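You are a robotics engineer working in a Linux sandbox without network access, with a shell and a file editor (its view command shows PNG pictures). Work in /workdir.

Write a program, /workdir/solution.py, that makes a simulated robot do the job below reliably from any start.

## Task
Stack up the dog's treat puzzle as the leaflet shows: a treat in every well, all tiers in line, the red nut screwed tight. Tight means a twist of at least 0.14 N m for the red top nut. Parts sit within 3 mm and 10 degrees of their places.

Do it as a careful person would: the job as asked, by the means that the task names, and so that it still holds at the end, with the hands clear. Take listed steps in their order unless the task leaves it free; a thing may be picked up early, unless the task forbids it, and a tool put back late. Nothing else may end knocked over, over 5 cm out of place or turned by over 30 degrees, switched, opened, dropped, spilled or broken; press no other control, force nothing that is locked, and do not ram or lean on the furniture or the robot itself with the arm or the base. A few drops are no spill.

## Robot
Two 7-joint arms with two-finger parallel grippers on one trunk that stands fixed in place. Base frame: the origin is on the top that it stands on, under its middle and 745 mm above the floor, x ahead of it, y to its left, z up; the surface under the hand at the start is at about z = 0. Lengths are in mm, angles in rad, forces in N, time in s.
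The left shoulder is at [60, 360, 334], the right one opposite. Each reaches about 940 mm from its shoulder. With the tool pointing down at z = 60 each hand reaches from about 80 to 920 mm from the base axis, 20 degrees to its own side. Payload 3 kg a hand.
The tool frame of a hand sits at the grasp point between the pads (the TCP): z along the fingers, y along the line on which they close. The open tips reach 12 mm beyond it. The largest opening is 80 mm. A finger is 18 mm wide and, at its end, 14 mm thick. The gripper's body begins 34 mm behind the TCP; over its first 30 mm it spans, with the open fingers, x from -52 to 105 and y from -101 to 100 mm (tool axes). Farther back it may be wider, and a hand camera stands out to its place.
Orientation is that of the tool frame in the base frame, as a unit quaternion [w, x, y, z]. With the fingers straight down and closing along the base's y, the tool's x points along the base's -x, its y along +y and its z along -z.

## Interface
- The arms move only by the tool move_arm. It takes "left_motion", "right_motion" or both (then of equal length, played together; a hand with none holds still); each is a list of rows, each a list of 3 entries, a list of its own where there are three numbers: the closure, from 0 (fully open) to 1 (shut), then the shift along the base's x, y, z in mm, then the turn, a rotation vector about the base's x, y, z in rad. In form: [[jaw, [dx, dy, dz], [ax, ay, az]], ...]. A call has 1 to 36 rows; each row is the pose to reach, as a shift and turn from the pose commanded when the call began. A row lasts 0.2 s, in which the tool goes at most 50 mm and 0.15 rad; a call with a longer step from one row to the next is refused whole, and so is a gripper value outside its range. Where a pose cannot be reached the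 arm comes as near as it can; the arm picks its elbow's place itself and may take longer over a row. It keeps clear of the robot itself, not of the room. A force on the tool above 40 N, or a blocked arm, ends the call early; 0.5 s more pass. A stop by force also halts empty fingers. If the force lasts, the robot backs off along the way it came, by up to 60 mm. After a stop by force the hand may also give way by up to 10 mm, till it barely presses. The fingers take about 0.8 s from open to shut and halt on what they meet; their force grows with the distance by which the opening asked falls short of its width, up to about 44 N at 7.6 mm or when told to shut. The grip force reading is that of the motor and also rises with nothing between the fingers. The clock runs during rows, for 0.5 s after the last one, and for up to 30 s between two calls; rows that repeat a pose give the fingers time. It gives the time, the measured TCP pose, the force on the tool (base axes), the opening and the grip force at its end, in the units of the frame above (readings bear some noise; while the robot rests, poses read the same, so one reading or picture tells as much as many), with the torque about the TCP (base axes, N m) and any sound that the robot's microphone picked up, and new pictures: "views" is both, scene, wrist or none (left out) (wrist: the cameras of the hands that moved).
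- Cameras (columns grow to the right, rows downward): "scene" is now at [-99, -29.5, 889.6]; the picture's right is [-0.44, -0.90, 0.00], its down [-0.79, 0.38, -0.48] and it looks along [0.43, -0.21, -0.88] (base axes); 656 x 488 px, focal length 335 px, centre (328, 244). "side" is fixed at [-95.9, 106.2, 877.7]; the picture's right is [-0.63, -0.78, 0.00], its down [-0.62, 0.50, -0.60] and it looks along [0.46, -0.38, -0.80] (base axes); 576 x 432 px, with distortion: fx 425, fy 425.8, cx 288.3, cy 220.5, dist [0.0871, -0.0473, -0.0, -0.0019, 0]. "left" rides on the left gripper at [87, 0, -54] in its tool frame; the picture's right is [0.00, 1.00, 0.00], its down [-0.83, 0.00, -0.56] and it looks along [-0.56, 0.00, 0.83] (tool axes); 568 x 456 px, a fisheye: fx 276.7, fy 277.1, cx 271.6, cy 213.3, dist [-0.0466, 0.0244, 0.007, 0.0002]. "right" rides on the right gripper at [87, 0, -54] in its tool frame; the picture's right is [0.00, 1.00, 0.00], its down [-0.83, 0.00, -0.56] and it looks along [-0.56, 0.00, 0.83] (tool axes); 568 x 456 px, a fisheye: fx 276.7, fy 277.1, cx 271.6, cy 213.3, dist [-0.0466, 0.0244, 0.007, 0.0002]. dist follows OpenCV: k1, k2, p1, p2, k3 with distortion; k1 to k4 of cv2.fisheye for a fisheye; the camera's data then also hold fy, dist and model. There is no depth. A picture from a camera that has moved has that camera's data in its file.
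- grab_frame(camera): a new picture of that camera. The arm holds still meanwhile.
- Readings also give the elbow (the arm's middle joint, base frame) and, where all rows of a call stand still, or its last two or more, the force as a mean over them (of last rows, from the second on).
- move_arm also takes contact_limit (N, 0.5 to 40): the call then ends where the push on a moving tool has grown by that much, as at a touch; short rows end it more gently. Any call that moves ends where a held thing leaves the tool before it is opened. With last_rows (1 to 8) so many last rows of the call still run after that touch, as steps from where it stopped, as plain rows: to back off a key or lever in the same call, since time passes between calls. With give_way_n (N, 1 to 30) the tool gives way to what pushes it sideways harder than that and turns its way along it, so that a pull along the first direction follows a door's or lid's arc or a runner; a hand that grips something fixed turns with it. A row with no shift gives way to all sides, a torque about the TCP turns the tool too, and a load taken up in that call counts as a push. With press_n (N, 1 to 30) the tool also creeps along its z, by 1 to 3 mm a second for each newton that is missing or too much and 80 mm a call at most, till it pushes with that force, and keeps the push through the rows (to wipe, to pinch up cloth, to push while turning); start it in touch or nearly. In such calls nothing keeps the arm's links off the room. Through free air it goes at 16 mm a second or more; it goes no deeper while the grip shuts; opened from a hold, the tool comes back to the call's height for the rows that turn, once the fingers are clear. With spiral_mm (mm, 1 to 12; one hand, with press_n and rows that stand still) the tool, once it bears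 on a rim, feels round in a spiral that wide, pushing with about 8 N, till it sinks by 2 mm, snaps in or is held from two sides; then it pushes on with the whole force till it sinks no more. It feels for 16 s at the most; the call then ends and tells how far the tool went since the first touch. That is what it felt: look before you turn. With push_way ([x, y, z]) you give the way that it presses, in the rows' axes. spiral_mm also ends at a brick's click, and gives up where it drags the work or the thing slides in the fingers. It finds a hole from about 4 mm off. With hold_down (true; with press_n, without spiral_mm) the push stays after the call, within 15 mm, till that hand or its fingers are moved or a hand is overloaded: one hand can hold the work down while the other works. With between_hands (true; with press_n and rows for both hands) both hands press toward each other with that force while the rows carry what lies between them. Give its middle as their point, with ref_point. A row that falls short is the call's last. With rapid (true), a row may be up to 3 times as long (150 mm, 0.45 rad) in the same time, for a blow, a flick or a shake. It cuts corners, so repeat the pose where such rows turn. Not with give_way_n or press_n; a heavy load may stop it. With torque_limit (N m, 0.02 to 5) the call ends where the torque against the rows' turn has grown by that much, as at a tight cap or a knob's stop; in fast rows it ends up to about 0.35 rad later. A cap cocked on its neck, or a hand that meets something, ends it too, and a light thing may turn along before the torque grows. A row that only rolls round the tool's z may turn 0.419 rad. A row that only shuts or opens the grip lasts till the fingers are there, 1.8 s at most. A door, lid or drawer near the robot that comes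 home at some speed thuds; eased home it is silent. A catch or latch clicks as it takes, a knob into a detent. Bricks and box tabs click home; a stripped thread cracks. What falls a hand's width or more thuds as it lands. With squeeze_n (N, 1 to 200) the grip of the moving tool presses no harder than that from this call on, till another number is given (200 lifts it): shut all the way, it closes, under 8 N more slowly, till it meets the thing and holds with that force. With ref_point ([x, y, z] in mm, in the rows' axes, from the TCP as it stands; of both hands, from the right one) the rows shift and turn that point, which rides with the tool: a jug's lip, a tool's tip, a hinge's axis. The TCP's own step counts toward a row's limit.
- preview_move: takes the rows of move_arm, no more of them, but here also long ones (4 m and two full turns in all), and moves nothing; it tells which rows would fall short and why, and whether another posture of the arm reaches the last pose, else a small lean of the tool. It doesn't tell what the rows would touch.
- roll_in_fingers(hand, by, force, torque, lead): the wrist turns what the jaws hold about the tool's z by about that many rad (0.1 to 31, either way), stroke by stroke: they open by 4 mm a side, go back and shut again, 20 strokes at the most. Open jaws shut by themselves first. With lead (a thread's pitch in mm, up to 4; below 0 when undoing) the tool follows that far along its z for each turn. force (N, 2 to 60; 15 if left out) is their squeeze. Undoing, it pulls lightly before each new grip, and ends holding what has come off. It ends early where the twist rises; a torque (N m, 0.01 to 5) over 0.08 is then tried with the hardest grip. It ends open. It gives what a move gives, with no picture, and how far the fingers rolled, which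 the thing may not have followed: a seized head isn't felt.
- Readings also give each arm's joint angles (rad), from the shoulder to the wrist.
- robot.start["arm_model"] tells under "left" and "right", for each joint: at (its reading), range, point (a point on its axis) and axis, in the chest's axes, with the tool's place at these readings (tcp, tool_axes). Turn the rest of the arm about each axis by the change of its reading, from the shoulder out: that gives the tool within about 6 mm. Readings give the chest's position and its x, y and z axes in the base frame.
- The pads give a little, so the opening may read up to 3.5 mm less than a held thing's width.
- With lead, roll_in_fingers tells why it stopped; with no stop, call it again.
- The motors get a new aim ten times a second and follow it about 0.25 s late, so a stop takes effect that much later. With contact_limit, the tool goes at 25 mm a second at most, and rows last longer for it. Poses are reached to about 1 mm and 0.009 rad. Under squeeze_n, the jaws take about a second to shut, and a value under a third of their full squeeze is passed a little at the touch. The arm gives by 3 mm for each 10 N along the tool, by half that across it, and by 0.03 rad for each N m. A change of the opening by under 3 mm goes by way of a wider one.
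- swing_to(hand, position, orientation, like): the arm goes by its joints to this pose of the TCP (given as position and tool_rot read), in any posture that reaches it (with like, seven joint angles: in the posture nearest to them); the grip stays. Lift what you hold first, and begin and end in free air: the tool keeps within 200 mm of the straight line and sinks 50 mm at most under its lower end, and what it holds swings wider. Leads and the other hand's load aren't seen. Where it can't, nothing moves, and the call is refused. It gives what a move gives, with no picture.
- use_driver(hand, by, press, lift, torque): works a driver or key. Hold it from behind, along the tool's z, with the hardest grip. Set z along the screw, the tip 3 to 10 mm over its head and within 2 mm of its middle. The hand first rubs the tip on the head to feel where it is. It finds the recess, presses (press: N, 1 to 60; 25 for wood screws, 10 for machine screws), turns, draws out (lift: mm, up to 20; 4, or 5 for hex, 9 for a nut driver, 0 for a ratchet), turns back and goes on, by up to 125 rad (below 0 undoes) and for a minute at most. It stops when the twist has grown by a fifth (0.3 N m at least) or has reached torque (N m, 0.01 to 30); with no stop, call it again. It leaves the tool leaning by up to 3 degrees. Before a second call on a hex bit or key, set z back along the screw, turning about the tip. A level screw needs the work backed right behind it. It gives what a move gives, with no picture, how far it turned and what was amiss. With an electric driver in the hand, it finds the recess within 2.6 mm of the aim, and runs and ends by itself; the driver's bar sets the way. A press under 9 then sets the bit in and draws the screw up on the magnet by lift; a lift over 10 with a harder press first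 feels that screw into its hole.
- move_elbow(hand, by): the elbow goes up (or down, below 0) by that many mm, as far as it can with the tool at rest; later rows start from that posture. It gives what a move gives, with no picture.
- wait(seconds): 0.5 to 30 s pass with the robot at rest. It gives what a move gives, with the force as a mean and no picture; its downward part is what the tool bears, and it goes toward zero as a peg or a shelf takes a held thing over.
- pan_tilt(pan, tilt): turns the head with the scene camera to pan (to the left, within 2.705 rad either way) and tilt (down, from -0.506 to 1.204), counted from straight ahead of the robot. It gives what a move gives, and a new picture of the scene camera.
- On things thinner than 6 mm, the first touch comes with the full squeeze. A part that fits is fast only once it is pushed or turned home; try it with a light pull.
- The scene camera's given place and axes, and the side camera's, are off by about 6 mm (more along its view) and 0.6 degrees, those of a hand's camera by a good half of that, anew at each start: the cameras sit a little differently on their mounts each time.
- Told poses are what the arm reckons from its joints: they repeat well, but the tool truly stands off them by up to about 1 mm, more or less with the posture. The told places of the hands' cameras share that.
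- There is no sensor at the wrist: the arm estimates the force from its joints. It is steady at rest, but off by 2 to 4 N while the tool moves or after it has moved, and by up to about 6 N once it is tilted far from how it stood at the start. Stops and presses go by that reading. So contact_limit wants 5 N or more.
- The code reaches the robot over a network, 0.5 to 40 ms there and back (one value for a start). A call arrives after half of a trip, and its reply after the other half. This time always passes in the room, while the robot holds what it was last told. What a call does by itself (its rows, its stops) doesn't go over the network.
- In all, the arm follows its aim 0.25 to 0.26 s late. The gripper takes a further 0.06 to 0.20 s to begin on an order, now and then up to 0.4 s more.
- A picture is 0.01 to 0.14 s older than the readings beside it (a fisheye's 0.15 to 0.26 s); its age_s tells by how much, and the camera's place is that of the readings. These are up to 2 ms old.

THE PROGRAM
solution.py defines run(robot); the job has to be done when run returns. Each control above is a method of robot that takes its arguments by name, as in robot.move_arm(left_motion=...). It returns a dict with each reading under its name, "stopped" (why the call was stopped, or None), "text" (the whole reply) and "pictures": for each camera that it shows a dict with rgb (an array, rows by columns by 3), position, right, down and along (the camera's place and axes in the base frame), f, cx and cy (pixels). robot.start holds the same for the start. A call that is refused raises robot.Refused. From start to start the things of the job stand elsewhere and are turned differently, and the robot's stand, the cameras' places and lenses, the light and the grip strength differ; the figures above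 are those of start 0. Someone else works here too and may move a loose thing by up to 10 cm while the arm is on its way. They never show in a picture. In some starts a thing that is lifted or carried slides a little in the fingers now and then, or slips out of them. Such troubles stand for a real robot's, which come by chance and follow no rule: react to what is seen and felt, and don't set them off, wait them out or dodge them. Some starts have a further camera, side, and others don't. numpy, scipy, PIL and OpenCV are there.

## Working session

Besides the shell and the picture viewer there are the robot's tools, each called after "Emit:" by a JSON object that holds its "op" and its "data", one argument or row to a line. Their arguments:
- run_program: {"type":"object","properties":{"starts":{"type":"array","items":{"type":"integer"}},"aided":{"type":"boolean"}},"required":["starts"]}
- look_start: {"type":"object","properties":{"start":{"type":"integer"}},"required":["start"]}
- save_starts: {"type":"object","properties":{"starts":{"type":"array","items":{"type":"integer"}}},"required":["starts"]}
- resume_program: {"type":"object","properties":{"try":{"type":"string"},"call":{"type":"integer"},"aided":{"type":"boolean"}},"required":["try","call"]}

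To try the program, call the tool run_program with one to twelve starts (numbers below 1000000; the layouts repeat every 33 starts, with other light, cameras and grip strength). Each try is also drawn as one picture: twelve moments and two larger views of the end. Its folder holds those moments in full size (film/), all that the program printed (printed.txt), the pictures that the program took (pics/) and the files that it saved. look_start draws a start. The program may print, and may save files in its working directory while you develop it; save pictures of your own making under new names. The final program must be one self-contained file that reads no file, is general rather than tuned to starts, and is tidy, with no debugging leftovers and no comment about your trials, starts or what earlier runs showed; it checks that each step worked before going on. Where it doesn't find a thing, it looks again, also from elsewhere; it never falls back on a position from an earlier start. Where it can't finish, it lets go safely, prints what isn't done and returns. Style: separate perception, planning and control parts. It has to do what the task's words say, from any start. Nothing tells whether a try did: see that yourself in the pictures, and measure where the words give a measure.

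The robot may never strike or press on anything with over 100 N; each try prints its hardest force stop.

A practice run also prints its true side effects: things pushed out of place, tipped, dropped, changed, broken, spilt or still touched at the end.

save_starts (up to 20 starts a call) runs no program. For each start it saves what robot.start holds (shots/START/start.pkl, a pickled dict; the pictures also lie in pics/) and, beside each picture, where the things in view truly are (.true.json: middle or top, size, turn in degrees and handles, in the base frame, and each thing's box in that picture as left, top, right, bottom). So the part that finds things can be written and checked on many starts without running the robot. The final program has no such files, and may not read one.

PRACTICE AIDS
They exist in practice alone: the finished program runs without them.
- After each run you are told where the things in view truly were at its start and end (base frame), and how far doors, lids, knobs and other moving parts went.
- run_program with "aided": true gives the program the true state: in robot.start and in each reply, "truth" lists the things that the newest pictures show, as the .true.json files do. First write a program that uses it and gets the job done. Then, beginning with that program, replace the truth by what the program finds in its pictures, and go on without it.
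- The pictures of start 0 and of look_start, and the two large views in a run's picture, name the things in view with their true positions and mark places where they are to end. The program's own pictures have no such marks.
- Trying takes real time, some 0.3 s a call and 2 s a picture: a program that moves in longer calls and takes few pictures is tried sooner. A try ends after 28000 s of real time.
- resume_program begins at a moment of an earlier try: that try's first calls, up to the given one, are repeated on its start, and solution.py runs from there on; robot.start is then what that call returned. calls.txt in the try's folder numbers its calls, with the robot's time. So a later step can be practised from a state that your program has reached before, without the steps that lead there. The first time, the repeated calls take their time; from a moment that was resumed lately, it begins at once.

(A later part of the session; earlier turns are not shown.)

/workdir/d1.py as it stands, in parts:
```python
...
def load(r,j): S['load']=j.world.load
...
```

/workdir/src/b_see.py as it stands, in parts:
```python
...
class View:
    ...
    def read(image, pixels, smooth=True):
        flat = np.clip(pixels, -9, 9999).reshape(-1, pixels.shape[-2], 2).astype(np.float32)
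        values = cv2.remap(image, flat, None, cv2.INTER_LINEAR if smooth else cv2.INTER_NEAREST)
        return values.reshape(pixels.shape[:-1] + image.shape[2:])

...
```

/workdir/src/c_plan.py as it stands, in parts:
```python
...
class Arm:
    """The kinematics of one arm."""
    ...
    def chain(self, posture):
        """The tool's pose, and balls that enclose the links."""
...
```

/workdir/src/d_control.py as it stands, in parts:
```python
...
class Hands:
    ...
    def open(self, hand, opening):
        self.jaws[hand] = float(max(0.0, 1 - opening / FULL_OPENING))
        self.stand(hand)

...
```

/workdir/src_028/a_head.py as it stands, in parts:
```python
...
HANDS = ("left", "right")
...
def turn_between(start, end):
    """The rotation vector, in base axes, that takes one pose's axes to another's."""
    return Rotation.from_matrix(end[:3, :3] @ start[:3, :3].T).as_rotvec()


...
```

```bash
cd /workdir; cat > z2.py <<'E'
import pickle,glob,numpy as np
for f in ('src/a_head.py','src/c_plan.py'): exec(compile(open(f).read(),f,'exec'))
np.set_printoptions(precision=1,suppress=True,linewidth=200)
E=[]
for d in sorted(glob.glob('runs/02[0-9]*')):
    try: L=pickle.load(open(d+'/log.pkl','rb'))
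    except Exception: continue
    st=dict(L[0][2]); arms={h:Arm(st,h) for h in HANDS}
    for i,(n,k,o) in enumerate(L[1:],1):
        if n=='swing_to':
            h=k['hand']; q=np.array(st[h+'_joint angles']); g=np.array(k['like']); T=[arms[h].chain(x)[0] for x in np.linspace(q,g,15)]
            tilt=np.degrees([np.arccos(np.clip(-t[2,2],-1,1)) for t in T]); rot=sum(np.linalg.norm(turn_between(a,b)) for a,b in zip(T,T[1:]))
            E.append((isinstance(o,tuple),st[h+'_gripper_force']>3,rot,abs(g-q)[6],tilt.max()-max(tilt[0],tilt[-1]),d[5:],i))
        if isinstance(o,dict): st.update(o)
for held in (0,1):
    A=np.array([e[2:5] for e in E if e[1]==held and not e[0]]); N=[e for e in E if e[1]==held and e[0]]
    print('held',held,len(A),'ok rot',np.sort(A[:,0])[-14:],'q7',np.sort(A[:,1])[-8:],'tilt',np.sort(A[:,2])[-6:])
    print('  refused',len(N),'rot',np.sort([e[2] for e in N]),sorted({e[5] for e in N}))
E
python3 z2.py
```

```text
held 0 2114 ok rot [4.8 4.8 4.8 4.8 4.8 4.8 5.  5.  5.  5.  5.  5.2 5.3 5.8] q7 [4.8 4.8 4.8 4.8 4.8 5.  5.  5.5] tilt [17.2 17.7 17.7 19.7 22.1 24.4]
  refused 11 rot [0.3 0.3 0.4 0.4 1.  1.4 2.  2.  2.  2.  2.2] ['022_start18', '023_start8', '024_start12', '028_start55', '028_start58']
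held 1 674 ok rot [4.7 4.7 4.7 4.7 4.7 4.7 4.8 4.8 4.9 4.9 4.9 4.9 5.  5.7] q7 [4.6 4.6 4.6 4.6 4.6 4.6 4.6 4.7] tilt [ 8.8  8.9 10.3 10.7 11.6 13.8]
  refused 74 rot [0.5 1.7 1.7 1.8 1.9 1.9 1.9 1.9 2.1 2.1 2.1 2.1 2.1 2.4 2.5 3.2 3.2 3.2 3.2 3.2 3.3 3.3 3.3 3.4 3.4 3.4 3.4 3.4 3.4 3.5 3.5 3.7 3.7 3.7 3.7 3.7 3.7 3.7 3.7 3.7 3.7 3.7 3.9 3.9 3.9 3.9 4.  4.  4.
 4.  4.2 4.2 4.2 4.2 4.2 4.2 4.2 4.2 4.6 4.6 4.6 4.9 4.9 4.9 4.9 4.9 4.9 4.9 4.9 4.9 5.4 5.4 5.5 5.5] ['022_start18', '022_start7', '023_start13', '023_start3', '023_start5', '025_start2', '025_start7', '026_start12', '026_start38', '028_start54', '028_start60']
```

```bash
cd /workdir && ls && wc -l src/*.py && cat build.sh
```

```text
__pycache__
a_self.py
a_self2.py
all.txt
build.sh
cam.py
collect.py
colstat.py
crop.py
cur.py
d1.py
d2.py
d3.py
dbgplan.py
devlog.py
devsee.py
devworld.py
e.py
ed.py
exp1.py
exp2.py
exp3.py
exp4.py
exp_self.py
final.py
geo1.py
geo2.py
kin0.py
kin1.py
lg.py
lib0.py
lib1.py
mont.py
noroute.pkl
ovl.py
p0.txt
p1.txt
pall.sh
pics
plantest.py
pp.sh
rp.py
runs
shots
showlog.py
sl.py
slips.py
smp.py
solution.py
src
src_023
src_026
src_028
start0
t_cal.py
t_collect.py
t_drop.py
t_ev.py
t_flip.py
t_map.py
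t_marks.py
t_nut.py
t_ovl.py
t_route.py
t_slab.py
t_stage.py
t_survey.py
t_treat.py
tools_truth.py
v
why.py
z.py
z2.py
z3.py
z4.py
   336 src/a_head.py
   649 src/b_see.py
   771 src/c_plan.py
   587 src/d_control.py
  2343 total
#!/bin/bash
# build.sh [final] | build.sh RUN CALL
cd /workdir
cat src/a_head.py src/b_see.py src/c_plan.py src/d_control.py > final.py
if [ "$1" = final ]; then cp final.py solution.py; else cat final.py devlog.py > solution.py; fi
if [ -n "$2" ]; then echo "_REPLAY=('$1',$2)" >> solution.py; fi
if [ -n "$EXP" ]; then cat $EXP >> solution.py; fi
python3 -m py_compile solution.py
```

```bash
cd /workdir && cat src/a_head.py && sed -n 1,330p src/d_control.py
```

```text
"""Stacks the dog's treat puzzle on its base and screws the red nut tight.

Lengths are in mm and angles in rad. A pose is a 4 x 4 matrix, in the robot's base frame unless
it says otherwise. The file has four parts: the things, perception, planning and control.
"""
import copy
from collections import deque
from dataclasses import dataclass, field
from functools import cache
from itertools import islice, product

import cv2
import numpy as np
from scipy.ndimage import gaussian_filter1d, maximum_filter
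from scipy.spatial.distance import cdist
from scipy.spatial.transform import Rotation

HANDS = ("left", "right")
UP = np.array([0.0, 0.0, 1.0])
CAMERA_PLACE, CAMERA_AXIS = np.array([87.0, 0, -54]), np.array([-0.56, 0, 0.83])  # in the tool's frame


# ======================================================================================
# Geometry and the things of the job
# ======================================================================================

def frame(rotation=None, position=(0, 0, 0)):
    pose = np.eye(4)
    if rotation is not None:
        pose[:3, :3] = rotation
    pose[:3, 3] = position
    return pose


def shift(x=0.0, y=0.0, z=0.0):
    return frame(None, (x, y, z))


def turn(vector):
    return Rotation.from_rotvec(vector).as_matrix()


def turn_between(start, end):
    """The rotation vector, in base axes, that takes one pose's axes to another's."""
    return Rotation.from_matrix(end[:3, :3] @ start[:3, :3].T).as_rotvec()


def about_z(angle):
    c, s, o = np.cos(angle), np.sin(angle), np.zeros(np.shape(angle))
    return np.stack([c, -s, o, s, c, o, o, o, o + 1], -1).reshape(np.shape(angle) + (3, 3))


def about_y(angle):
    c, s, o = np.cos(angle), np.sin(angle), np.zeros(np.shape(angle))
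    return np.stack([c, o, s, o, o + 1, o, -s, o, c], -1).reshape(np.shape(angle) + (3, 3))


def level(x, y, z, yaw=0.0):
    return frame(about_z(yaw), (x, y, z))


def raised(pose, by):
    return shift(z=by) @ pose


def at_height(pose, z):
    return raised(pose, z - pose[2, 3])


def inverse(pose):
    return frame(pose[:3, :3].T, -pose[:3, :3].T @ pose[:3, 3])


def carry(pose, points):
    return np.asarray(points, float) @ pose[:3, :3].T + pose[:3, 3]


def unit(vectors):
    return vectors / np.maximum(np.linalg.norm(vectors, axis=-1, keepdims=True), 1e-9)


def yaw_of(pose):
    return np.arctan2(pose[1, 0], pose[0, 0])


def tilt_of(pose):
    return np.arccos(np.clip(pose[2, 2], -1, 1))


def slope_of(pose):
    """The tilt, whichever face is up."""
    return min(tilt_of(pose), np.pi - tilt_of(pose))


def turned_over(pose):
    return pose @ np.diag([1.0, -1.0, -1.0, 1.0])


def apart(one, other):
    """The level distance between two poses."""
    return np.linalg.norm(one[:2, 3] - other[:2, 3])


def wrap(angle, period=2 * np.pi):
    return (angle + period / 2) % period - period / 2


@dataclass(frozen=True)
class Prism:
    """A slab with round corners, centred on its frame and long along x; a disc if half is 0."""
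    half: float  # of the straight stretch along x
    radius: float
    height: float
    openings: tuple = ()  # (x, radius) of the wells and holes in its top
    half_across: float = 0.0
    bevels: tuple = ((0, 0), (0, 0))  # (inset, height) at its foot and at its top
    underside: tuple = ()  # the openings in it

    def profile(self):
        """(inset, z) of each rim, from the foot up."""
        (foot_inset, foot), (top_inset, top) = self.bevels
        end = self.height / 2
        return [*dict.fromkeys([(foot_inset, -end), (0, foot - end), (0, end - top), (top_inset, end)])]

    def outline(self, spacing):
        """Points round the outline at z = 0, and their outward normals."""
        count = 2 * max(4, round(np.pi * self.radius / spacing / 2))
        angles = (np.arange(count) + 0.5) * np.pi / count - np.pi / 2
        normals = [np.stack([np.cos(angles), np.sin(angles), 0 * angles], 1)]
        points = [normals[0] * self.radius + np.sign(normals[0]) * (self.half, self.half_across, 0)]
        for axis, half, beside in ((0, self.half, self.half_across), (1, self.half_across, self.half)):
            count = int(2 * half / spacing)
            along = half * (1 - (2 * np.arange(count) + 1) / max(count, 1))
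            normals.append(np.tile(np.eye(3)[1 - axis], (count, 1)))
            points.append(np.outer(along, np.eye(3)[axis]) + normals[-1] * (beside + self.radius))
        points, normals = np.vstack(points), np.vstack(normals)
        return np.vstack([points, -points]), np.vstack([normals, -normals])

    def rims(self, spacing=6.0):
        points = self.outline(spacing)[0]
        return np.vstack([points + UP * self.height / 2, points - UP * self.height / 2])

    def outside(self, points):
        """How far points in its frame lie outside the outline, seen along z."""
        x, y = np.abs(points[..., 0]) - self.half, np.abs(points[..., 1]) - self.half_across
        return np.hypot(np.maximum(x, 0), np.maximum(y, 0)) + np.minimum(np.maximum(x, y), 0) - self.radius

    def skin(self, spacing=6.0):
        """Points on the rims, round the waist and over both faces."""
        xs = np.arange(-self.half - self.radius, self.half + self.radius, spacing * 1.5)
        grid = np.array([(x, y, 0.0) for x in xs for y in xs])
        face = grid[self.outside(grid) < -2]
        lift = UP * self.height / 2
        return np.vstack([self.rims(spacing), self.outline(spacing)[0], face + lift, face - lift])


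WELL_X, WELL_RADIUS, WELL_DEPTH, HOLE_RADIUS = 53.0, 18.0, 18.0, 6.5
WELLS = ((-WELL_X, WELL_RADIUS), (WELL_X, WELL_RADIUS))
HOLE = ((0, HOLE_RADIUS),)
TREAT = Prism(0, 11.9, 15, bevels=((1.5, 1.5), (1.5, 1.5)))
TIER = Prism(53, 27, 22, WELLS + HOLE, underside=HOLE)
COVER = Prism(53, 27, 14, HOLE, underside=HOLE)
NUT = Prism(0, 17.3, 22.5, bevels=((2.5, 3), (3.8, 5.2)), underside=((0, 4.3),))
NUT_PITCH = 1.25

# The base's frame lies in the middle of its underside.
PLATE = Prism(40, 60, 10)
BOSS = Prism(53, 27, 24, WELLS)
POST = Prism(0, 6, 79)
STUD = Prism(0, 4, 14)
BOSS_TOP = PLATE.height + BOSS.height
POST_TOP = BOSS_TOP + POST.height + STUD.height
BASE = ((PLATE, shift(z=PLATE.height / 2)),
        (BOSS, shift(z=BOSS_TOP - BOSS.height / 2)),
        (POST, shift(z=BOSS_TOP + POST.height / 2)),
        (STUD, shift(z=POST_TOP - STUD.height / 2)))

# The board's frame lies in the middle of its top.
BOARD = Prism(310, 0, 10, half_across=155)

# The leaflet's frame lies in the middle of its lower edge, with y toward its back.
LEAFLET_WIDTH, LEAFLET_LEAN, LEAFLET_HEIGHT, LEAFLET_DEPTH = 420.0, 136.0, 265.0, 193.0
SHEET = Prism(LEAFLET_WIDTH / 2, 0, 1, half_across=np.hypot(LEAFLET_LEAN, LEAFLET_HEIGHT) / 2)
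SHEET_PLACE = frame(turn((np.arctan2(LEAFLET_HEIGHT, LEAFLET_LEAN), 0, 0)),
                    (0, LEAFLET_LEAN / 2, LEAFLET_HEIGHT / 2))

SHAPES = {"treat": TREAT, "teal": TIER, "orange": TIER, "purple": TIER, "yellow": COVER, "red": NUT}
TITLES = {"treat": "treat", "teal": "teal tier", "orange": "orange tier", "purple": "purple tier",
          "yellow": "yellow cover", "red": "red nut"}


@dataclass(eq=False)
class Part:
    kind: str
    pose: np.ndarray
    seated: bool = False
    views: list = field(default_factory=list)  # the pictures that show it as it lies now

    @property
    def shape(self):
        return SHAPES[self.kind]

    @property
    def foot(self):
        return carry(self.pose, self.shape.rims())[:, 2].min()


@dataclass
class Load:
    """A part between the fingers."""
    hand: str
    part: Part
    in_hand: np.ndarray  # its pose in the tool's frame
    square: bool  # whether it sits true enough to be seated
    sightings: list = field(default_factory=list)  # its pose in the tool's frame, by each picture so far


@dataclass(frozen=True)
class Step:
    """One picture of the leaflet: a kind of part, and its middle in the base's frame."""
    kind: str
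    x: float
    z: float


def leaflet_steps():
    steps, top = [], BOSS_TOP
    for kind in ("teal", "orange", "purple", "yellow"):
        steps += [Step("treat", x, top - WELL_DEPTH + TREAT.height / 2) for x in (-WELL_X, WELL_X)]
        steps.append(Step(kind, 0.0, top + SHAPES[kind].height / 2))
        top += SHAPES[kind].height
    return steps + [Step("red", 0.0, top + NUT.height / 2)]


@dataclass
class World:
    """What is known of the things on the table."""
    board: np.ndarray
    base: np.ndarray
    leaflet: np.ndarray
    parts: list = field(default_factory=list)
    load: Load = None

    def lacking(self, kind):
        """How many parts of a kind are not accounted for."""
        known = self.parts + ([self.load.part] if self.load else [])
        return sum(step.kind == kind for step in leaflet_steps()) - sum(part.kind == kind for part in known)

    def off_board(self, points):
        """How far points lie outside the board's outline; below 0 over it."""
        return BOARD.outside(carry(inverse(self.board), points))

    def ground(self, points, margin=0.0):
        return np.where(self.off_board(points) < margin, BOARD.height, 0.0)

    def support(self, points):
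        """The height at which a small part would rest: on the ground, the base, a slab or in a well."""
        heights = self.ground(points)
        for shape, pose in self.solids():
            if shape.half:
                local = carry(inverse(pose), points)
                off_well = np.hypot(np.abs(local[..., 0]) - WELL_X, local[..., 1])
                top = pose[2, 3] + shape.height / 2 - WELL_DEPTH * (off_well < 12) * (shape in (TIER, BOSS))
                heights = np.maximum(heights, top * (shape.outside(local) < 0))
        return heights

    def top_slab(self):
        """The uppermost tier or cover on the base, or None."""
        slabs = [part for part in self.parts if part.seated and part.shape.half]
        return max(slabs, key=lambda part: part.pose[2, 3], default=None)

    def twist(self):
        """How far the uppermost slab is out of line with the base."""
        slab = self.top_slab()
        return wrap(yaw_of(slab.pose) - yaw_of(self.base), np.pi) if slab else 0.0

    def seat(self, step):
        return self.base @ level(0, 0, step.z, self.twist() if step.x else 0.0) @ shift(step.x)

    def move_base(self, pose):
        for part in self.parts:
            if part.seated:
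                part.pose = pose @ inverse(self.base) @ part.pose
        self.base = pose

    def solids(self):
        """(prism, pose) of the base's pieces and of the parts."""
        return [(shape, self.base @ place) for shape, place in BASE] + [(part.shape, part.pose) for part in self.parts]

    def post(self):
        return self.solids()[2:4]

    def occluders(self, part, eye):
        """The solids beside a part that may hide it from an eye, or be taken for it."""
        rims = carry(part.pose, part.shape.rims(12))
        rays = rims + unit(eye - rims) * np.arange(6, 150, 6)[:, None, None]
        found = []
        for shape, pose in self.solids():
            local = carry(inverse(pose), rays)
            between = ((shape.outside(local) < 3) & (np.abs(local[..., 2]) < shape.height / 2)).any()
            confusing = (shape is TREAT or not part.shape.half) and pose[2, 3] + shape.height / 2 > rims[:, 2].min() + 3
            if (between or confusing) and shape.outside(carry(inverse(pose), part.pose[:3, 3])) > 0:
                found.append((shape, pose))
        return found

    def off_base(self, part):
        """How far a part's middle lies outside the base's outline."""
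        return PLATE.outside(carry(inverse(self.base), part.pose[:3, 3]))

    def loose(self, kind=None):
        return [part for part in self.parts if not part.seated and kind in (None, part.kind)]


FINGER_REACH = 12.0
FULL_OPENING = 80.0
HAND_BOXES = np.array([  # lowest and highest corner, in the tool's frame
    [(-24, -102, -108), (24, 102, -34)],  # body
    [(-56, -17, -85), (-24, 17, -47)],  # plug
    [(68, -16, -90), (106, 16, -48)],  # camera
    [(24, -12, -110), (70, 12, -78)],  # its stalk
    [(-44, -44, -170), (44, 44, -104)],  # wrist
    [(-28, -100, -160), (28, 100, -104)],  # its handle and cable
], float)
BOX_CORNERS = np.array([(i, j, k) for i in (0, 1) for j in (0, 1) for k in (0, 1)])


def hand_boxes(opening):
    side = opening / 2
    fingers = [[(-9, side, -6), (9, side + 14.5, FINGER_REACH)],
               [(-11, side, -34), (11, side + 26, -6)]]
    mirrored = [[(low[0], -high[1], low[2]), (high[0], -low[1], high[2])] for low, high in fingers]
    return np.concatenate([fingers, mirrored, HAND_BOXES])


def box_corners(boxes):
    return np.stack([boxes[:, BOX_CORNERS[:, i], i] for i in range(3)], -1)


# ======================================================================================
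# Control
# ======================================================================================

class Setback(Exception):
    """A step went wrong in a way that another try may mend."""


class DeadEnd(Exception):
    """The job cannot be taken any further."""


class Hands:
    """The robot's controls and readings, in terms of poses."""
    ROW_TIME = 0.2

    def __init__(self, robot):
        self.robot, self.readings = robot, dict(robot.start)
        self.cameras = {name: Camera() for name in ("scene", *HANDS)}
        self.jaws = dict.fromkeys(HANDS, 0.0)

    def call(self, control, **arguments):
        reply = getattr(self.robot, control)(**arguments)
        self.readings.update(reply)
        return reply

    def tool(self, hand):
        w, x, y, z = self.readings[f"{hand}_tool_rot"]
        return frame(Rotation.from_quat((x, y, z, w)).as_matrix(), self.readings[f"{hand}_position"])

    def posture(self, hand):
        return np.array(self.readings[f"{hand}_joint angles"])

    def opening(self, hand):
        return self.readings[f"{hand}_opening"]

    def play(self, hand, steps, **options):
        """Plays rows of (shift, turn). Returns whether they ran to their end."""
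        rows = [[self.jaws[hand], list(map(float, way)), list(map(float, turning))] for way, turning in steps]
        return not self.call("move_arm", **{f"{hand}_motion": rows}, **options)["stopped"]

    def move(self, hand, goal, speed=120.0, **options):
        """Goes straight to a pose. Returns whether it got there."""
        start = self.tool(hand)
        way, turning = (goal - start)[:3, 3], turn_between(start, goal)
        count = int(min(max(np.linalg.norm(way) / (speed * self.ROW_TIME), np.linalg.norm(turning) / 0.12), 35)) + 1
        self.play(hand, [(way * k / count, turning * k / count) for k in range(1, count + 1)], **options)
        return np.linalg.norm((goal - self.tool(hand))[:3, 3]) < 3.5

    def stand(self, hand, rows=1, **options):
        return self.play(hand, [(np.zeros(3), np.zeros(3))] * rows, **options)

    def open(self, hand, opening):
        self.jaws[hand] = float(max(0.0, 1 - opening / FULL_OPENING))
        self.stand(hand)

    def shut(self, hand, squeeze):
        self.jaws[hand] = 1.0
        self.stand(hand, 2, squeeze_n=squeeze)

    def swing(self, hand, tool, posture):
        x, y, z, w = Rotation.from_matrix(tool[:3, :3]).as_quat().tolist()
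        reply = self.call("swing_to", hand=hand, position=tool[:3, 3].tolist(), orientation=[w, x, y, z],
                          like=posture.tolist())
        return not reply["stopped"]

    def picture(self, hand):
        self.call("wait", seconds=0.5)
        picture = self.call("grab_frame", camera=hand)["pictures"][hand]
        return View(picture, self.cameras[hand], self.tool(hand), self.opening(hand))

    def head_pictures(self):
        """The head camera's first picture, then others from a sweep of the head."""
        yield View(self.robot.start["pictures"]["scene"], self.cameras["scene"])
        for pan, tilt in ((-0.5, 1.0), (0.0, 1.0), (-1.0, 1.0), (0.5, 1.0), (1.0, 1.0)):
            yield View(self.call("pan_tilt", pan=pan, tilt=tilt)["pictures"]["scene"], self.cameras["scene"])


class Job:
    """Works through the leaflet, and checks each step before the next."""
    TRIES, MENDS = 30, 4
    TOUCH, SLACK_GRIP = 9.0, 8.0  # N
    TIGHT = 0.22  # N m
    CENTRED, IN_LINE, DOWN = 2.2, np.radians(3), 4.5
    OVERVIEWS = {"right": ((230, -20), (110, -170), (40, 0)), "left": ((-40, -120), (-10, 20), (-230, -20))}

    def __init__(self, robot):
        self.hands, self.setbacks = Hands(robot), (Setback, robot.Refused)
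        self.world = self.planner = None
        self.busy = "left"
        self.steps, self.flaws = leaflet_steps(), []
        self.placed = None  # the load that was let go at its seat and is yet to be checked
        self.doubted = None  # the part that does not lie as was thought, and is yet to be looked for
        self.mends, self.tight = 0, False

    def work(self):
        self.survey()
        while self.steps:
            self.placed, self.mends = None, 0
            self.planner.banned.clear()
            self.persist(self.advance, self.steps[0])
            self.steps.pop(0)

    def persist(self, action, *arguments):
        """Repeats an action till it tells that it is done."""
        for _ in range(self.TRIES):
            try:
                if action(*arguments):
                    return
            except self.setbacks as setback:
                print(f"Trying again: {setback}")
        raise DeadEnd("no try succeeded")

    def advance(self, step):
        """Makes one move toward a step. Returns whether the step is done."""
        load = self.world.load
        if self.placed:
            return self.check_treat(step) if step.kind == "treat" else self.check_on_post(step)
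        if load is None:
            self.fetch(step)
        elif load.part.kind == step.kind and load.square:
            self.seat(step)
        else:
            self.lay_down(step)
        return False

    def finish(self):
        """Lays down what is still held, takes the hands away, and tells what is left to do."""
        try:
            if self.planner:
                self.persist(self.clear_away)
        except DeadEnd:
            print("The hands could not be taken away.")
            if self.world.load:
                self.set_down_here()
        undone = self.flaws + [f"the {TITLES[step.kind]} is not in its place" for step in self.steps]
        print("Not done: " + "; ".join(undone) if undone else "The puzzle is stacked and its nut is tight.")

    def clear_away(self):
        if self.world.load:
            self.lay_down()
            return False
        for hand in (self.busy, other_hand(self.busy)):
            self.park(hand)
        return True

    # ---- getting about ----

    def park(self, hand):
        if np.abs(self.hands.posture(hand) - PARKED[hand]).max() > 0.25:
            self.swing(hand, PARKED[hand])

    def travel(self, hand, posture):
        self.park(other_hand(hand))
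        self.busy = hand
        self.swing(hand, posture)

    def swing(self, hand, goal):
        hands, arm = self.hands, self.planner.arms[hand]
        load = self.world.load if self.world.load and self.world.load.hand == hand else None
        boxes = hand_boxes(hands.opening(hand))
        if load:
            boxes = np.vstack([boxes, load_boxes(load.part.shape, load.in_hand)])
        refused = []
        for _ in range(4):
            route = self.planner.route(hand, hands.posture(hand), goal, boxes, hands.posture(other_hand(hand)), refused)
            if route is None:
                break
            try:
                for swinging, posture in route:
                    tool = arm.chain(posture)[0]
                    arrived = hands.swing(hand, tool, posture) if swinging else hands.move(hand, tool, speed=180)
                    if load:
                        self.check_hold()
                    if not arrived:
                        break
                else:
                    return
                break
            except hands.robot.Refused:
                refused.append((hands.posture(hand), posture))
        self.planner.banned.append((hand, arm.chain(goal)[0]))
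        raise Setback(f"the {hand} arm finds no way to its goal")

    # ---- looking ----

    def look_at(self, hand, point, distance, sides, pitches=STEEP_VIEWS):
        """A picture of a point from another side than those used so far; a list of one view or none."""
        for _ in range(3):
            reach = self.planner.viewpoint(hand, point, distance, sides, pitches)
            if reach is None:
                break
            try:
                self.travel(hand, reach.posture)
            except Setback:
                continue
            sides.append(yaw_of(reach.poses[0]) + np.pi)
            return [self.hands.picture(hand)]
        return []

    def look_with_either(self, *how):
        return self.look_at(self.busy, *how) or self.look_at(other_hand(self.busy), *how)

    def survey(self):
        for head_view in self.hands.head_pictures():
            world = find_stage(head_view)
            if world is None:
                continue
            self.world, self.planner = world, Planner(self.hands.robot.start, world)
            views = []
            for hand, spots in self.OVERVIEWS.items():
                sides = []
                for x, y in spots:
                    views += self.look_at(hand, carry(world.board, (x, y, 0)), 310, sides)
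                sides = []
                for _ in range(2):
                    views += self.look_at(hand, world.base[:3, 3] + UP * BOSS_TOP, 215, sides, SLANT_VIEWS)
            if settle_stage(world, views):
                find_parts(world, views)
                return
        raise DeadEnd("the board with the puzzle's base was not found")

    def search(self, kind, near):
        """Looks over the table, outward from a pose. Returns whether one more part of a kind turned up."""
        world, lacking = self.world, self.world.lacking(kind)
        spots = [world.board @ shift(x, y) for x in (-300, -100, 100, 300) for y in (-170, 60)]
        spots = [at_height(near, BOARD.height)] + sorted(spots, key=lambda spot: apart(spot, near))
        sides, views = deque(maxlen=2), deque(maxlen=4)
        for spot in spots * 2:
            for view in self.look_with_either(spot[:3, 3], 260, sides):
                views.append(view)
                follow_parts(world, view)
                find_parts(world, views)
            if world.lacking(kind) < lacking:
                self.study(world.loose(kind)[-1])
            if world.lacking(kind) < lacking:
                return True
        return False

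    def study(self, part):
        """Finds a part anew in pictures from three sides, which tell how it lies if it has tumbled."""
        sides, views = [], part.views[:1]
        for pitches in (STEEP_VIEWS, SLANT_VIEWS, SLANT_VIEWS):
            views += self.look_with_either(part.pose[:3, 3], 200, sides, pitches)
        self.world.parts.remove(part)
        find_parts(self.world, views)

    def sights(self, seat):
        """Ever more pictures of a place on the stack: from where the hand is, then from other sides."""
        views, sides = [], [yaw_of(self.hands.tool(self.busy)) + np.pi]
        for _ in range(3):
            if views:
                new = self.look_at(self.busy, seat[:3, 3], 170, sides, (0, 17))
            else:
                new = [self.hands.picture(self.busy)]
            views += [view.without(self.world.post()) for view in new]
            yield views

    def look_with_load(self):
        """Refits the load from a new picture, which is returned with the load masked out."""
        load = self.world.load
        view = self.hands.picture(load.hand)
        self.check_hold()
        follow_load(load, view)
        return view.without([(load.part.shape, view.tool @ load.in_hand)])

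    # ---- picking ----

    def fetch(self, step):
        """Takes up a part for a step, or does what has to be done before that."""
        world, planner, doubted, self.doubted = self.world, self.planner, self.doubted, None
        if doubted in world.parts:
            self.study(doubted)
        if doubted and world.lacking(doubted.kind):
            self.search(doubted.kind, doubted.pose)
        if not world.loose(step.kind) and not self.search(step.kind, world.base):
            raise DeadEnd(f"no {TITLES[step.kind]} is to be seen")
        parts = world.loose(step.kind)
        pick = planner.pick(step, self.busy)
        if pick is None:
            for part in parts:
                stroke = planner.drag(part, self.busy)
                if stroke:
                    self.drag(part, stroke)
                    return
            pick = planner.clearing_pick(parts, self.busy)
        if pick is None:
            self.strike_off(parts[0])
            planner.banned.clear()
            self.mends += 1
            raise (DeadEnd if self.mends > self.MENDS else Setback)(f"the {TITLES[step.kind]} cannot be gripped")
        self.take(pick)

    def strike_off(self, part):
        """Forgets where a part is, so that it will be looked for."""
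        if part in self.world.parts:
            self.world.parts.remove(part)
        self.placed, self.doubted = None, part

    def take(self, pick):
        """Grips a part and lifts it, unless a close look calls for another plan."""
        hands, world, part, grip, hand = self.hands, self.world, pick.part, pick.grip, pick.reach.hand
        self.travel(hand, pick.reach.posture)
        hands.open(hand, grip.opening)
        views, lacking = [], world.lacking(part.kind)
        for distance, options in ((24.0, {}), (0.0, {"contact_limit": self.TOUCH})):
            before, top, view = part.pose, pick.reach.poses[0], hands.picture(hand)
            follow_parts(world, view, part)
            views += sights_of(world, part, [view])
            pinpoint(part, views)
            if part not in world.parts or not self.planner.adjust(pick, before):
                hands.move(hand, top)
                if world.lacking(part.kind) > lacking or part in world.parts and tilt_of(part.pose) > 0.05:
                    self.planner.banned.append((hand, grip.tool))
                    self.doubted = part
                return
            if not hands.move(hand, grip.off(distance), **options):
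                hands.move(hand, top)
                self.planner.banned.append((hand, grip.tool))
                raise Setback(f"the hand could not get down to the {TITLES[part.kind]}")
        in_hand = grip.in_hand.copy()
        in_hand[[0, 2], 3] = (inverse(hands.tool(hand)) @ part.pose)[[0, 2], 3]
        self.grip(Load(hand, part, in_hand, pick.to_seat))
        hands.move(hand, pick.reach.poses[0])
        self.check_hold()

    def grip(self, load):
        self.hands.shut(load.hand, HANDLING[load.part.shape].squeeze)
```

```bash
cd /workdir && sed -n 330,590p src/d_control.py
```

```text
        self.hands.shut(load.hand, HANDLING[load.part.shape].squeeze)
        self.world.parts.remove(load.part)
        self.world.load, self.placed, load.part.seated, load.part.views = load, None, False, []

    def check_hold(self):
        """A load that has slipped out over its seat is looked for there first."""
        hands, load = self.hands, self.world.load
        if abs(hands.opening(load.hand) + 1 - 2 * load.part.shape.radius) < 4:
            return
        load.square = False
        hands.call("wait", seconds=1.5)
        if hands.opening(load.hand) > 9:
            return
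        load.part.pose, self.world.load = hands.tool(load.hand) @ load.in_hand, None
        hands.open(load.hand, 30)
        step = self.steps[0]
        if load.part.kind == step.kind and apart(load.part.pose, self.world.seat(step)) < 25:
            self.note_placed(load, step)
        else:
            self.strike_off(load.part)
        raise Setback(f"the {TITLES[load.part.kind]} is not between the fingers")

    def stroke(self, stroke, force, look):
        """Draws the fingertips along with a light push, once a look has told how to shift the touch.
        Returns whether they felt something under them."""
        hands, hand = self.hands, stroke.reach.hand
        self.travel(hand, stroke.reach.posture)
        hands.open(hand, stroke.opening)
        touch = look(hands.picture(hand)) @ stroke.reach.poses[-1]
        hands.move(hand, raised(touch, 5))
        hands.move(hand, raised(touch, -6), speed=8, contact_limit=5)
        felt = hands.tool(hand)[2, 3] > touch[2, 3] - 4
        if felt:
            push = {"press_n": force, "push_way": [0, 0, -1]}
            hands.stand(hand, 4, **push)
            hands.move(hand, shift(*stroke.way) @ hands.tool(hand), speed=5 + np.linalg.norm(stroke.way) / 3, **push)
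        hands.move(hand, raised(hands.tool(hand), HOVER))
        return felt

    def drag(self, part, stroke):
        """Draws a part out of a place where it cannot be gripped."""
        def look(view):
            before = part.pose
            follow_parts(self.world, view, part)
            if part not in self.world.parts or apart(before, part.pose) > 10:
                raise Setback(f"the {TITLES[part.kind]} is not where it was")
            return shift(*(part.pose - before)[:3, 3])

        self.stroke(stroke, 8 if part.shape.half else 4, look)
        part.pose, part.views = shift(*stroke.way) @ part.pose, []
        follow_parts(self.world, self.hands.picture(stroke.reach.hand), part)

    # ---- laying down ----

    def let_go(self):
        load, self.world.load = self.world.load, None
        self.hands.open(load.hand, 2 * load.part.shape.radius + 10)
        return load

    def lay_down(self, step=None):
        """Puts the load on a free spot of the board, from which a step can be done if one is given."""
        hands, load, hand, part = self.hands, self.world.load, self.world.load.hand, self.world.load.part
        self.look_with_load()
        reach = step and step.kind == part.kind and self.planner.laying(hand, part, load.in_hand, step)
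        reach = reach or self.planner.laying(hand, part, load.in_hand)
        if reach is None:
            self.planner.banned.clear()
            raise Setback(f"there is no room to lay down the {TITLES[part.kind]}")
        self.travel(hand, reach.posture)
        follow_parts(self.world, self.look_with_load())
        if not self.planner.still_free(reach, load):
            return
        touch, *arc = reach.poses[1:]
        hands.move(hand, raised(touch, 12))
        hands.move(hand, touch, contact_limit=6)
        for pose in arc:
            hands.move(hand, pose, speed=40, squeeze_n=self.SLACK_GRIP)
        self.check_hold()
        held = hands.tool(hand) @ self.let_go().in_hand
        part.pose = level(*held[:2, 3], BOARD.height + part.shape.height / 2, yaw_of(held))
        self.world.parts.append(part)
        if tilt_of(held) > 0.5:
            self.doubted = part
        hands.move(hand, raised(reach.poses[-1], 45))

    def set_down_here(self):
        """The last resort: lowers the load onto whatever is under it."""
        hand = self.world.load.hand
        top = self.hands.tool(hand)
        self.hands.move(hand, at_height(top, FINGER_REACH + 2), contact_limit=6)
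        self.let_go()
        self.hands.move(hand, top)

    # ---- placing ----

    def way_to_seat(self, load, step, near=None):
        reach = self.planner.placing(load.hand, load.part, step, load.in_hand, near) if load.square else None
        if reach is None:
            load.square = False
            raise Setback(f"the {TITLES[step.kind]} needs another grip")
        return reach

    def note_placed(self, load, step):
        load.part.pose, load.part.seated, load.square = self.world.seat(step), True, True
        self.world.parts.append(load.part)
        self.placed = load

    def seat(self, step):
        """Brings the load to its place on the stack."""
        hands, world, load, hand = self.hands, self.world, self.world.load, self.world.load.hand
        reach = self.way_to_seat(load, step)
        self.travel(hand, self.planner.lookout(reach, load.part) if load.part.shape.half else reach.posture)
        before, view = world.base, self.look_with_load()
        if not follow_stack(world, [view]):
            self.planner.banned.append((hand, reach.poses[0]))
            raise Setback("the stack is not to be seen")
        if apart(before, world.base) > 15:
            return
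        top, tool = self.way_to_seat(load, step, near=reach.poses[0]).poses
        if load.part.shape is TREAT:
            self.fill_well(step, tool, view)
            return
        hands.move(hand, top)
        self.check_hold()
        self.put_on_post(step, top, tool)

    def fill_well(self, step, tool, view):
        hands, world, load, hand = self.hands, self.world, self.world.load, self.world.load.hand
        hands.move(hand, raised(tool, 16))
        well = fit_well([view.without(world.post()) for view in (view, self.look_with_load())], world.seat(step))
        tool = self.way_to_seat(load, step, near=tool).poses[-1]
        tool = shift(*(well - tool @ load.in_hand)[:2, 3]) @ tool
        hands.move(hand, raised(tool, 10))
        inside = hands.move(hand, tool, contact_limit=7)
        self.check_hold()
        if inside:
            self.note_placed(self.let_go(), step)
        hands.move(hand, raised(tool, HOVER))
        if not inside:
            load.square = False
            raise Setback("the treat did not go into its well")

    def put_on_post(self, step, top, tool):
        hands, load, hand = self.hands, self.world.load, self.world.load.hand
        try:
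            (self.screw_on if load.part.shape is NUT else self.slide_down)(hand, tool)
            self.note_placed(self.let_go(), step)
        finally:
            hands.move(hand, at_height(hands.tool(hand), max(top[2, 3] + 20, tool[2, 3] + 70)))

    def slide_down(self, hand, tool):
        """Slides a tier or the cover down the post. Where it catches, the hand feels for the hole
        and then turns it back into line."""
        hands, load = self.hands, self.world.load
        for _ in range(4):
            hands.move(hand, at_height(hands.tool(hand), tool[2, 3] - 1.5), contact_limit=14)
            self.check_hold()
            if hands.tool(hand)[2, 3] < tool[2, 3] + 2.5:
                return
            hands.stand(hand, 3, press_n=8, spiral_mm=5)
            now = hands.tool(hand)
            hole = (now @ load.in_hand)[:3, 3]
            hands.move(hand, level(*hole, turn_between(now, tool)[2]) @ shift(*-hole) @ raised(now, 2))
        load.square = False
        raise Setback(f"the {TITLES[load.part.kind]} did not slide down the post")

    def screw_on(self, hand, tool):
        """Sets the nut on the stud and turns it till the twist has twice risen to its mark."""
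        hands = self.hands
        hands.move(hand, at_height(hands.tool(hand), tool[2, 3]), contact_limit=7)
        hands.stand(hand, 3, press_n=6, spiral_mm=4)
        self.check_hold()
        stops = 0
        for _ in range(12):
            reply = hands.call("roll_in_fingers", hand=hand, by=6.0, force=15, torque=self.TIGHT, lead=NUT_PITCH)
            rose = "torque" in (reply["stopped"] or "")
            stops = stops + 1 if rose and (not stops or reply["fingers rolled"] < 1.5) else int(rose)
            self.tight = stops == 2
            if self.tight or reply["stopped"] and not rose:
                return
            hands.move(hand, at_height(hands.tool(hand), tool[2, 3] + 1))

    # ---- checking ----

    def may_mend(self, flaw):
        """Whether a flaw is worth another try. If not, it is noted, and the job goes on."""
        self.mends += 1
        if self.mends > self.MENDS:
            self.flaws.append(flaw)
        return self.mends <= self.MENDS

    def check_treat(self, step):
        """Whether the treat lies flat in the middle of its well. If not, makes a move to mend that."""
        world, part = self.world, self.placed.part
        for views in self.sights(part.pose):
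            follow_stack(world, views)
            well = fit_well(views, world.seat(step))
            found = fit_treat_in_well(views, well)
            if found is not None and (apart(found, well) < 0.8 * self.CENTRED or len(views) > 1):
                break
        if found is not None and apart(found, well) < self.CENTRED:
            return True
        if found is None:
            body = examine(world, "treat", well, views)
            if body.quality > 0.4 and tilt_of(body.pose) > 1:
                part.pose, part.views, part.seated, self.placed = body.pose, views, False, None
                raise Setback("the treat stands on its side in the well")
        if not self.may_mend("a treat does not lie flat in the middle of its well"):
            return True
        stroke = self.planner.nudge(well, well if found is None else found, self.busy)
        felt = stroke is None or self.stroke(stroke, 4, lambda view: fit_well([view], well) @ inverse(well))
        if not felt and found is None:
            self.strike_off(part)
            raise Setback("the treat is not in its well")
        return False

    def check_on_post(self, step):
        """Whether a slab or the nut sits as it should. If not, makes a move to mend that."""
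        hands, world, load, part, seat = self.hands, self.world, self.placed, self.placed.part, self.world.seat(step)
        for views in self.sights(seat):
            found = fit_on_post(part.kind, views, seat)
            if found is not None:
                top_up = marks_agree(part.shape, found, views) >= 0 or part.shape is NUT and self.tight
                fast = abs(turn_between(seat, found)[2]) < self.IN_LINE if part.shape.half else self.tight
                if top_up and fast and found[2, 3] < seat[2, 3] + self.DOWN:
                    part.pose = at_height(found, seat[2, 3])
                    return True
        if found is None:
            self.strike_off(part)
            raise Setback(f"the {TITLES[part.kind]} is not on the post")
        if not self.may_mend(f"the {TITLES[part.kind]} does not sit as it should"):
            return True
        reach = self.way_to_seat(load, step)
        top, tool = reach.poses
        amiss = found @ inverse(seat)
        self.travel(load.hand, reach.posture)
        hands.open(load.hand, 2 * part.shape.radius + 20)
        hands.move(load.hand, amiss @ top)
        if not hands.move(load.hand, amiss @ tool, contact_limit=self.TOUCH):
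            hands.move(load.hand, amiss @ top)
            raise Setback(f"the hand could not get down to the {TITLES[part.kind]}")
        self.grip(load)
        hands.move(load.hand, at_height(tool, hands.tool(load.hand)[2, 3]))
        if top_up:
            self.put_on_post(step, top, tool)
        else:
            load.in_hand, load.square = turned_over(load.in_hand), False
            hands.move(load.hand, top)
        return False


def run(robot):
    job = Job(robot)
    try:
        job.work()
    except Exception as trouble:
        print(f"Giving up: {trouble}")
    job.finish()
```

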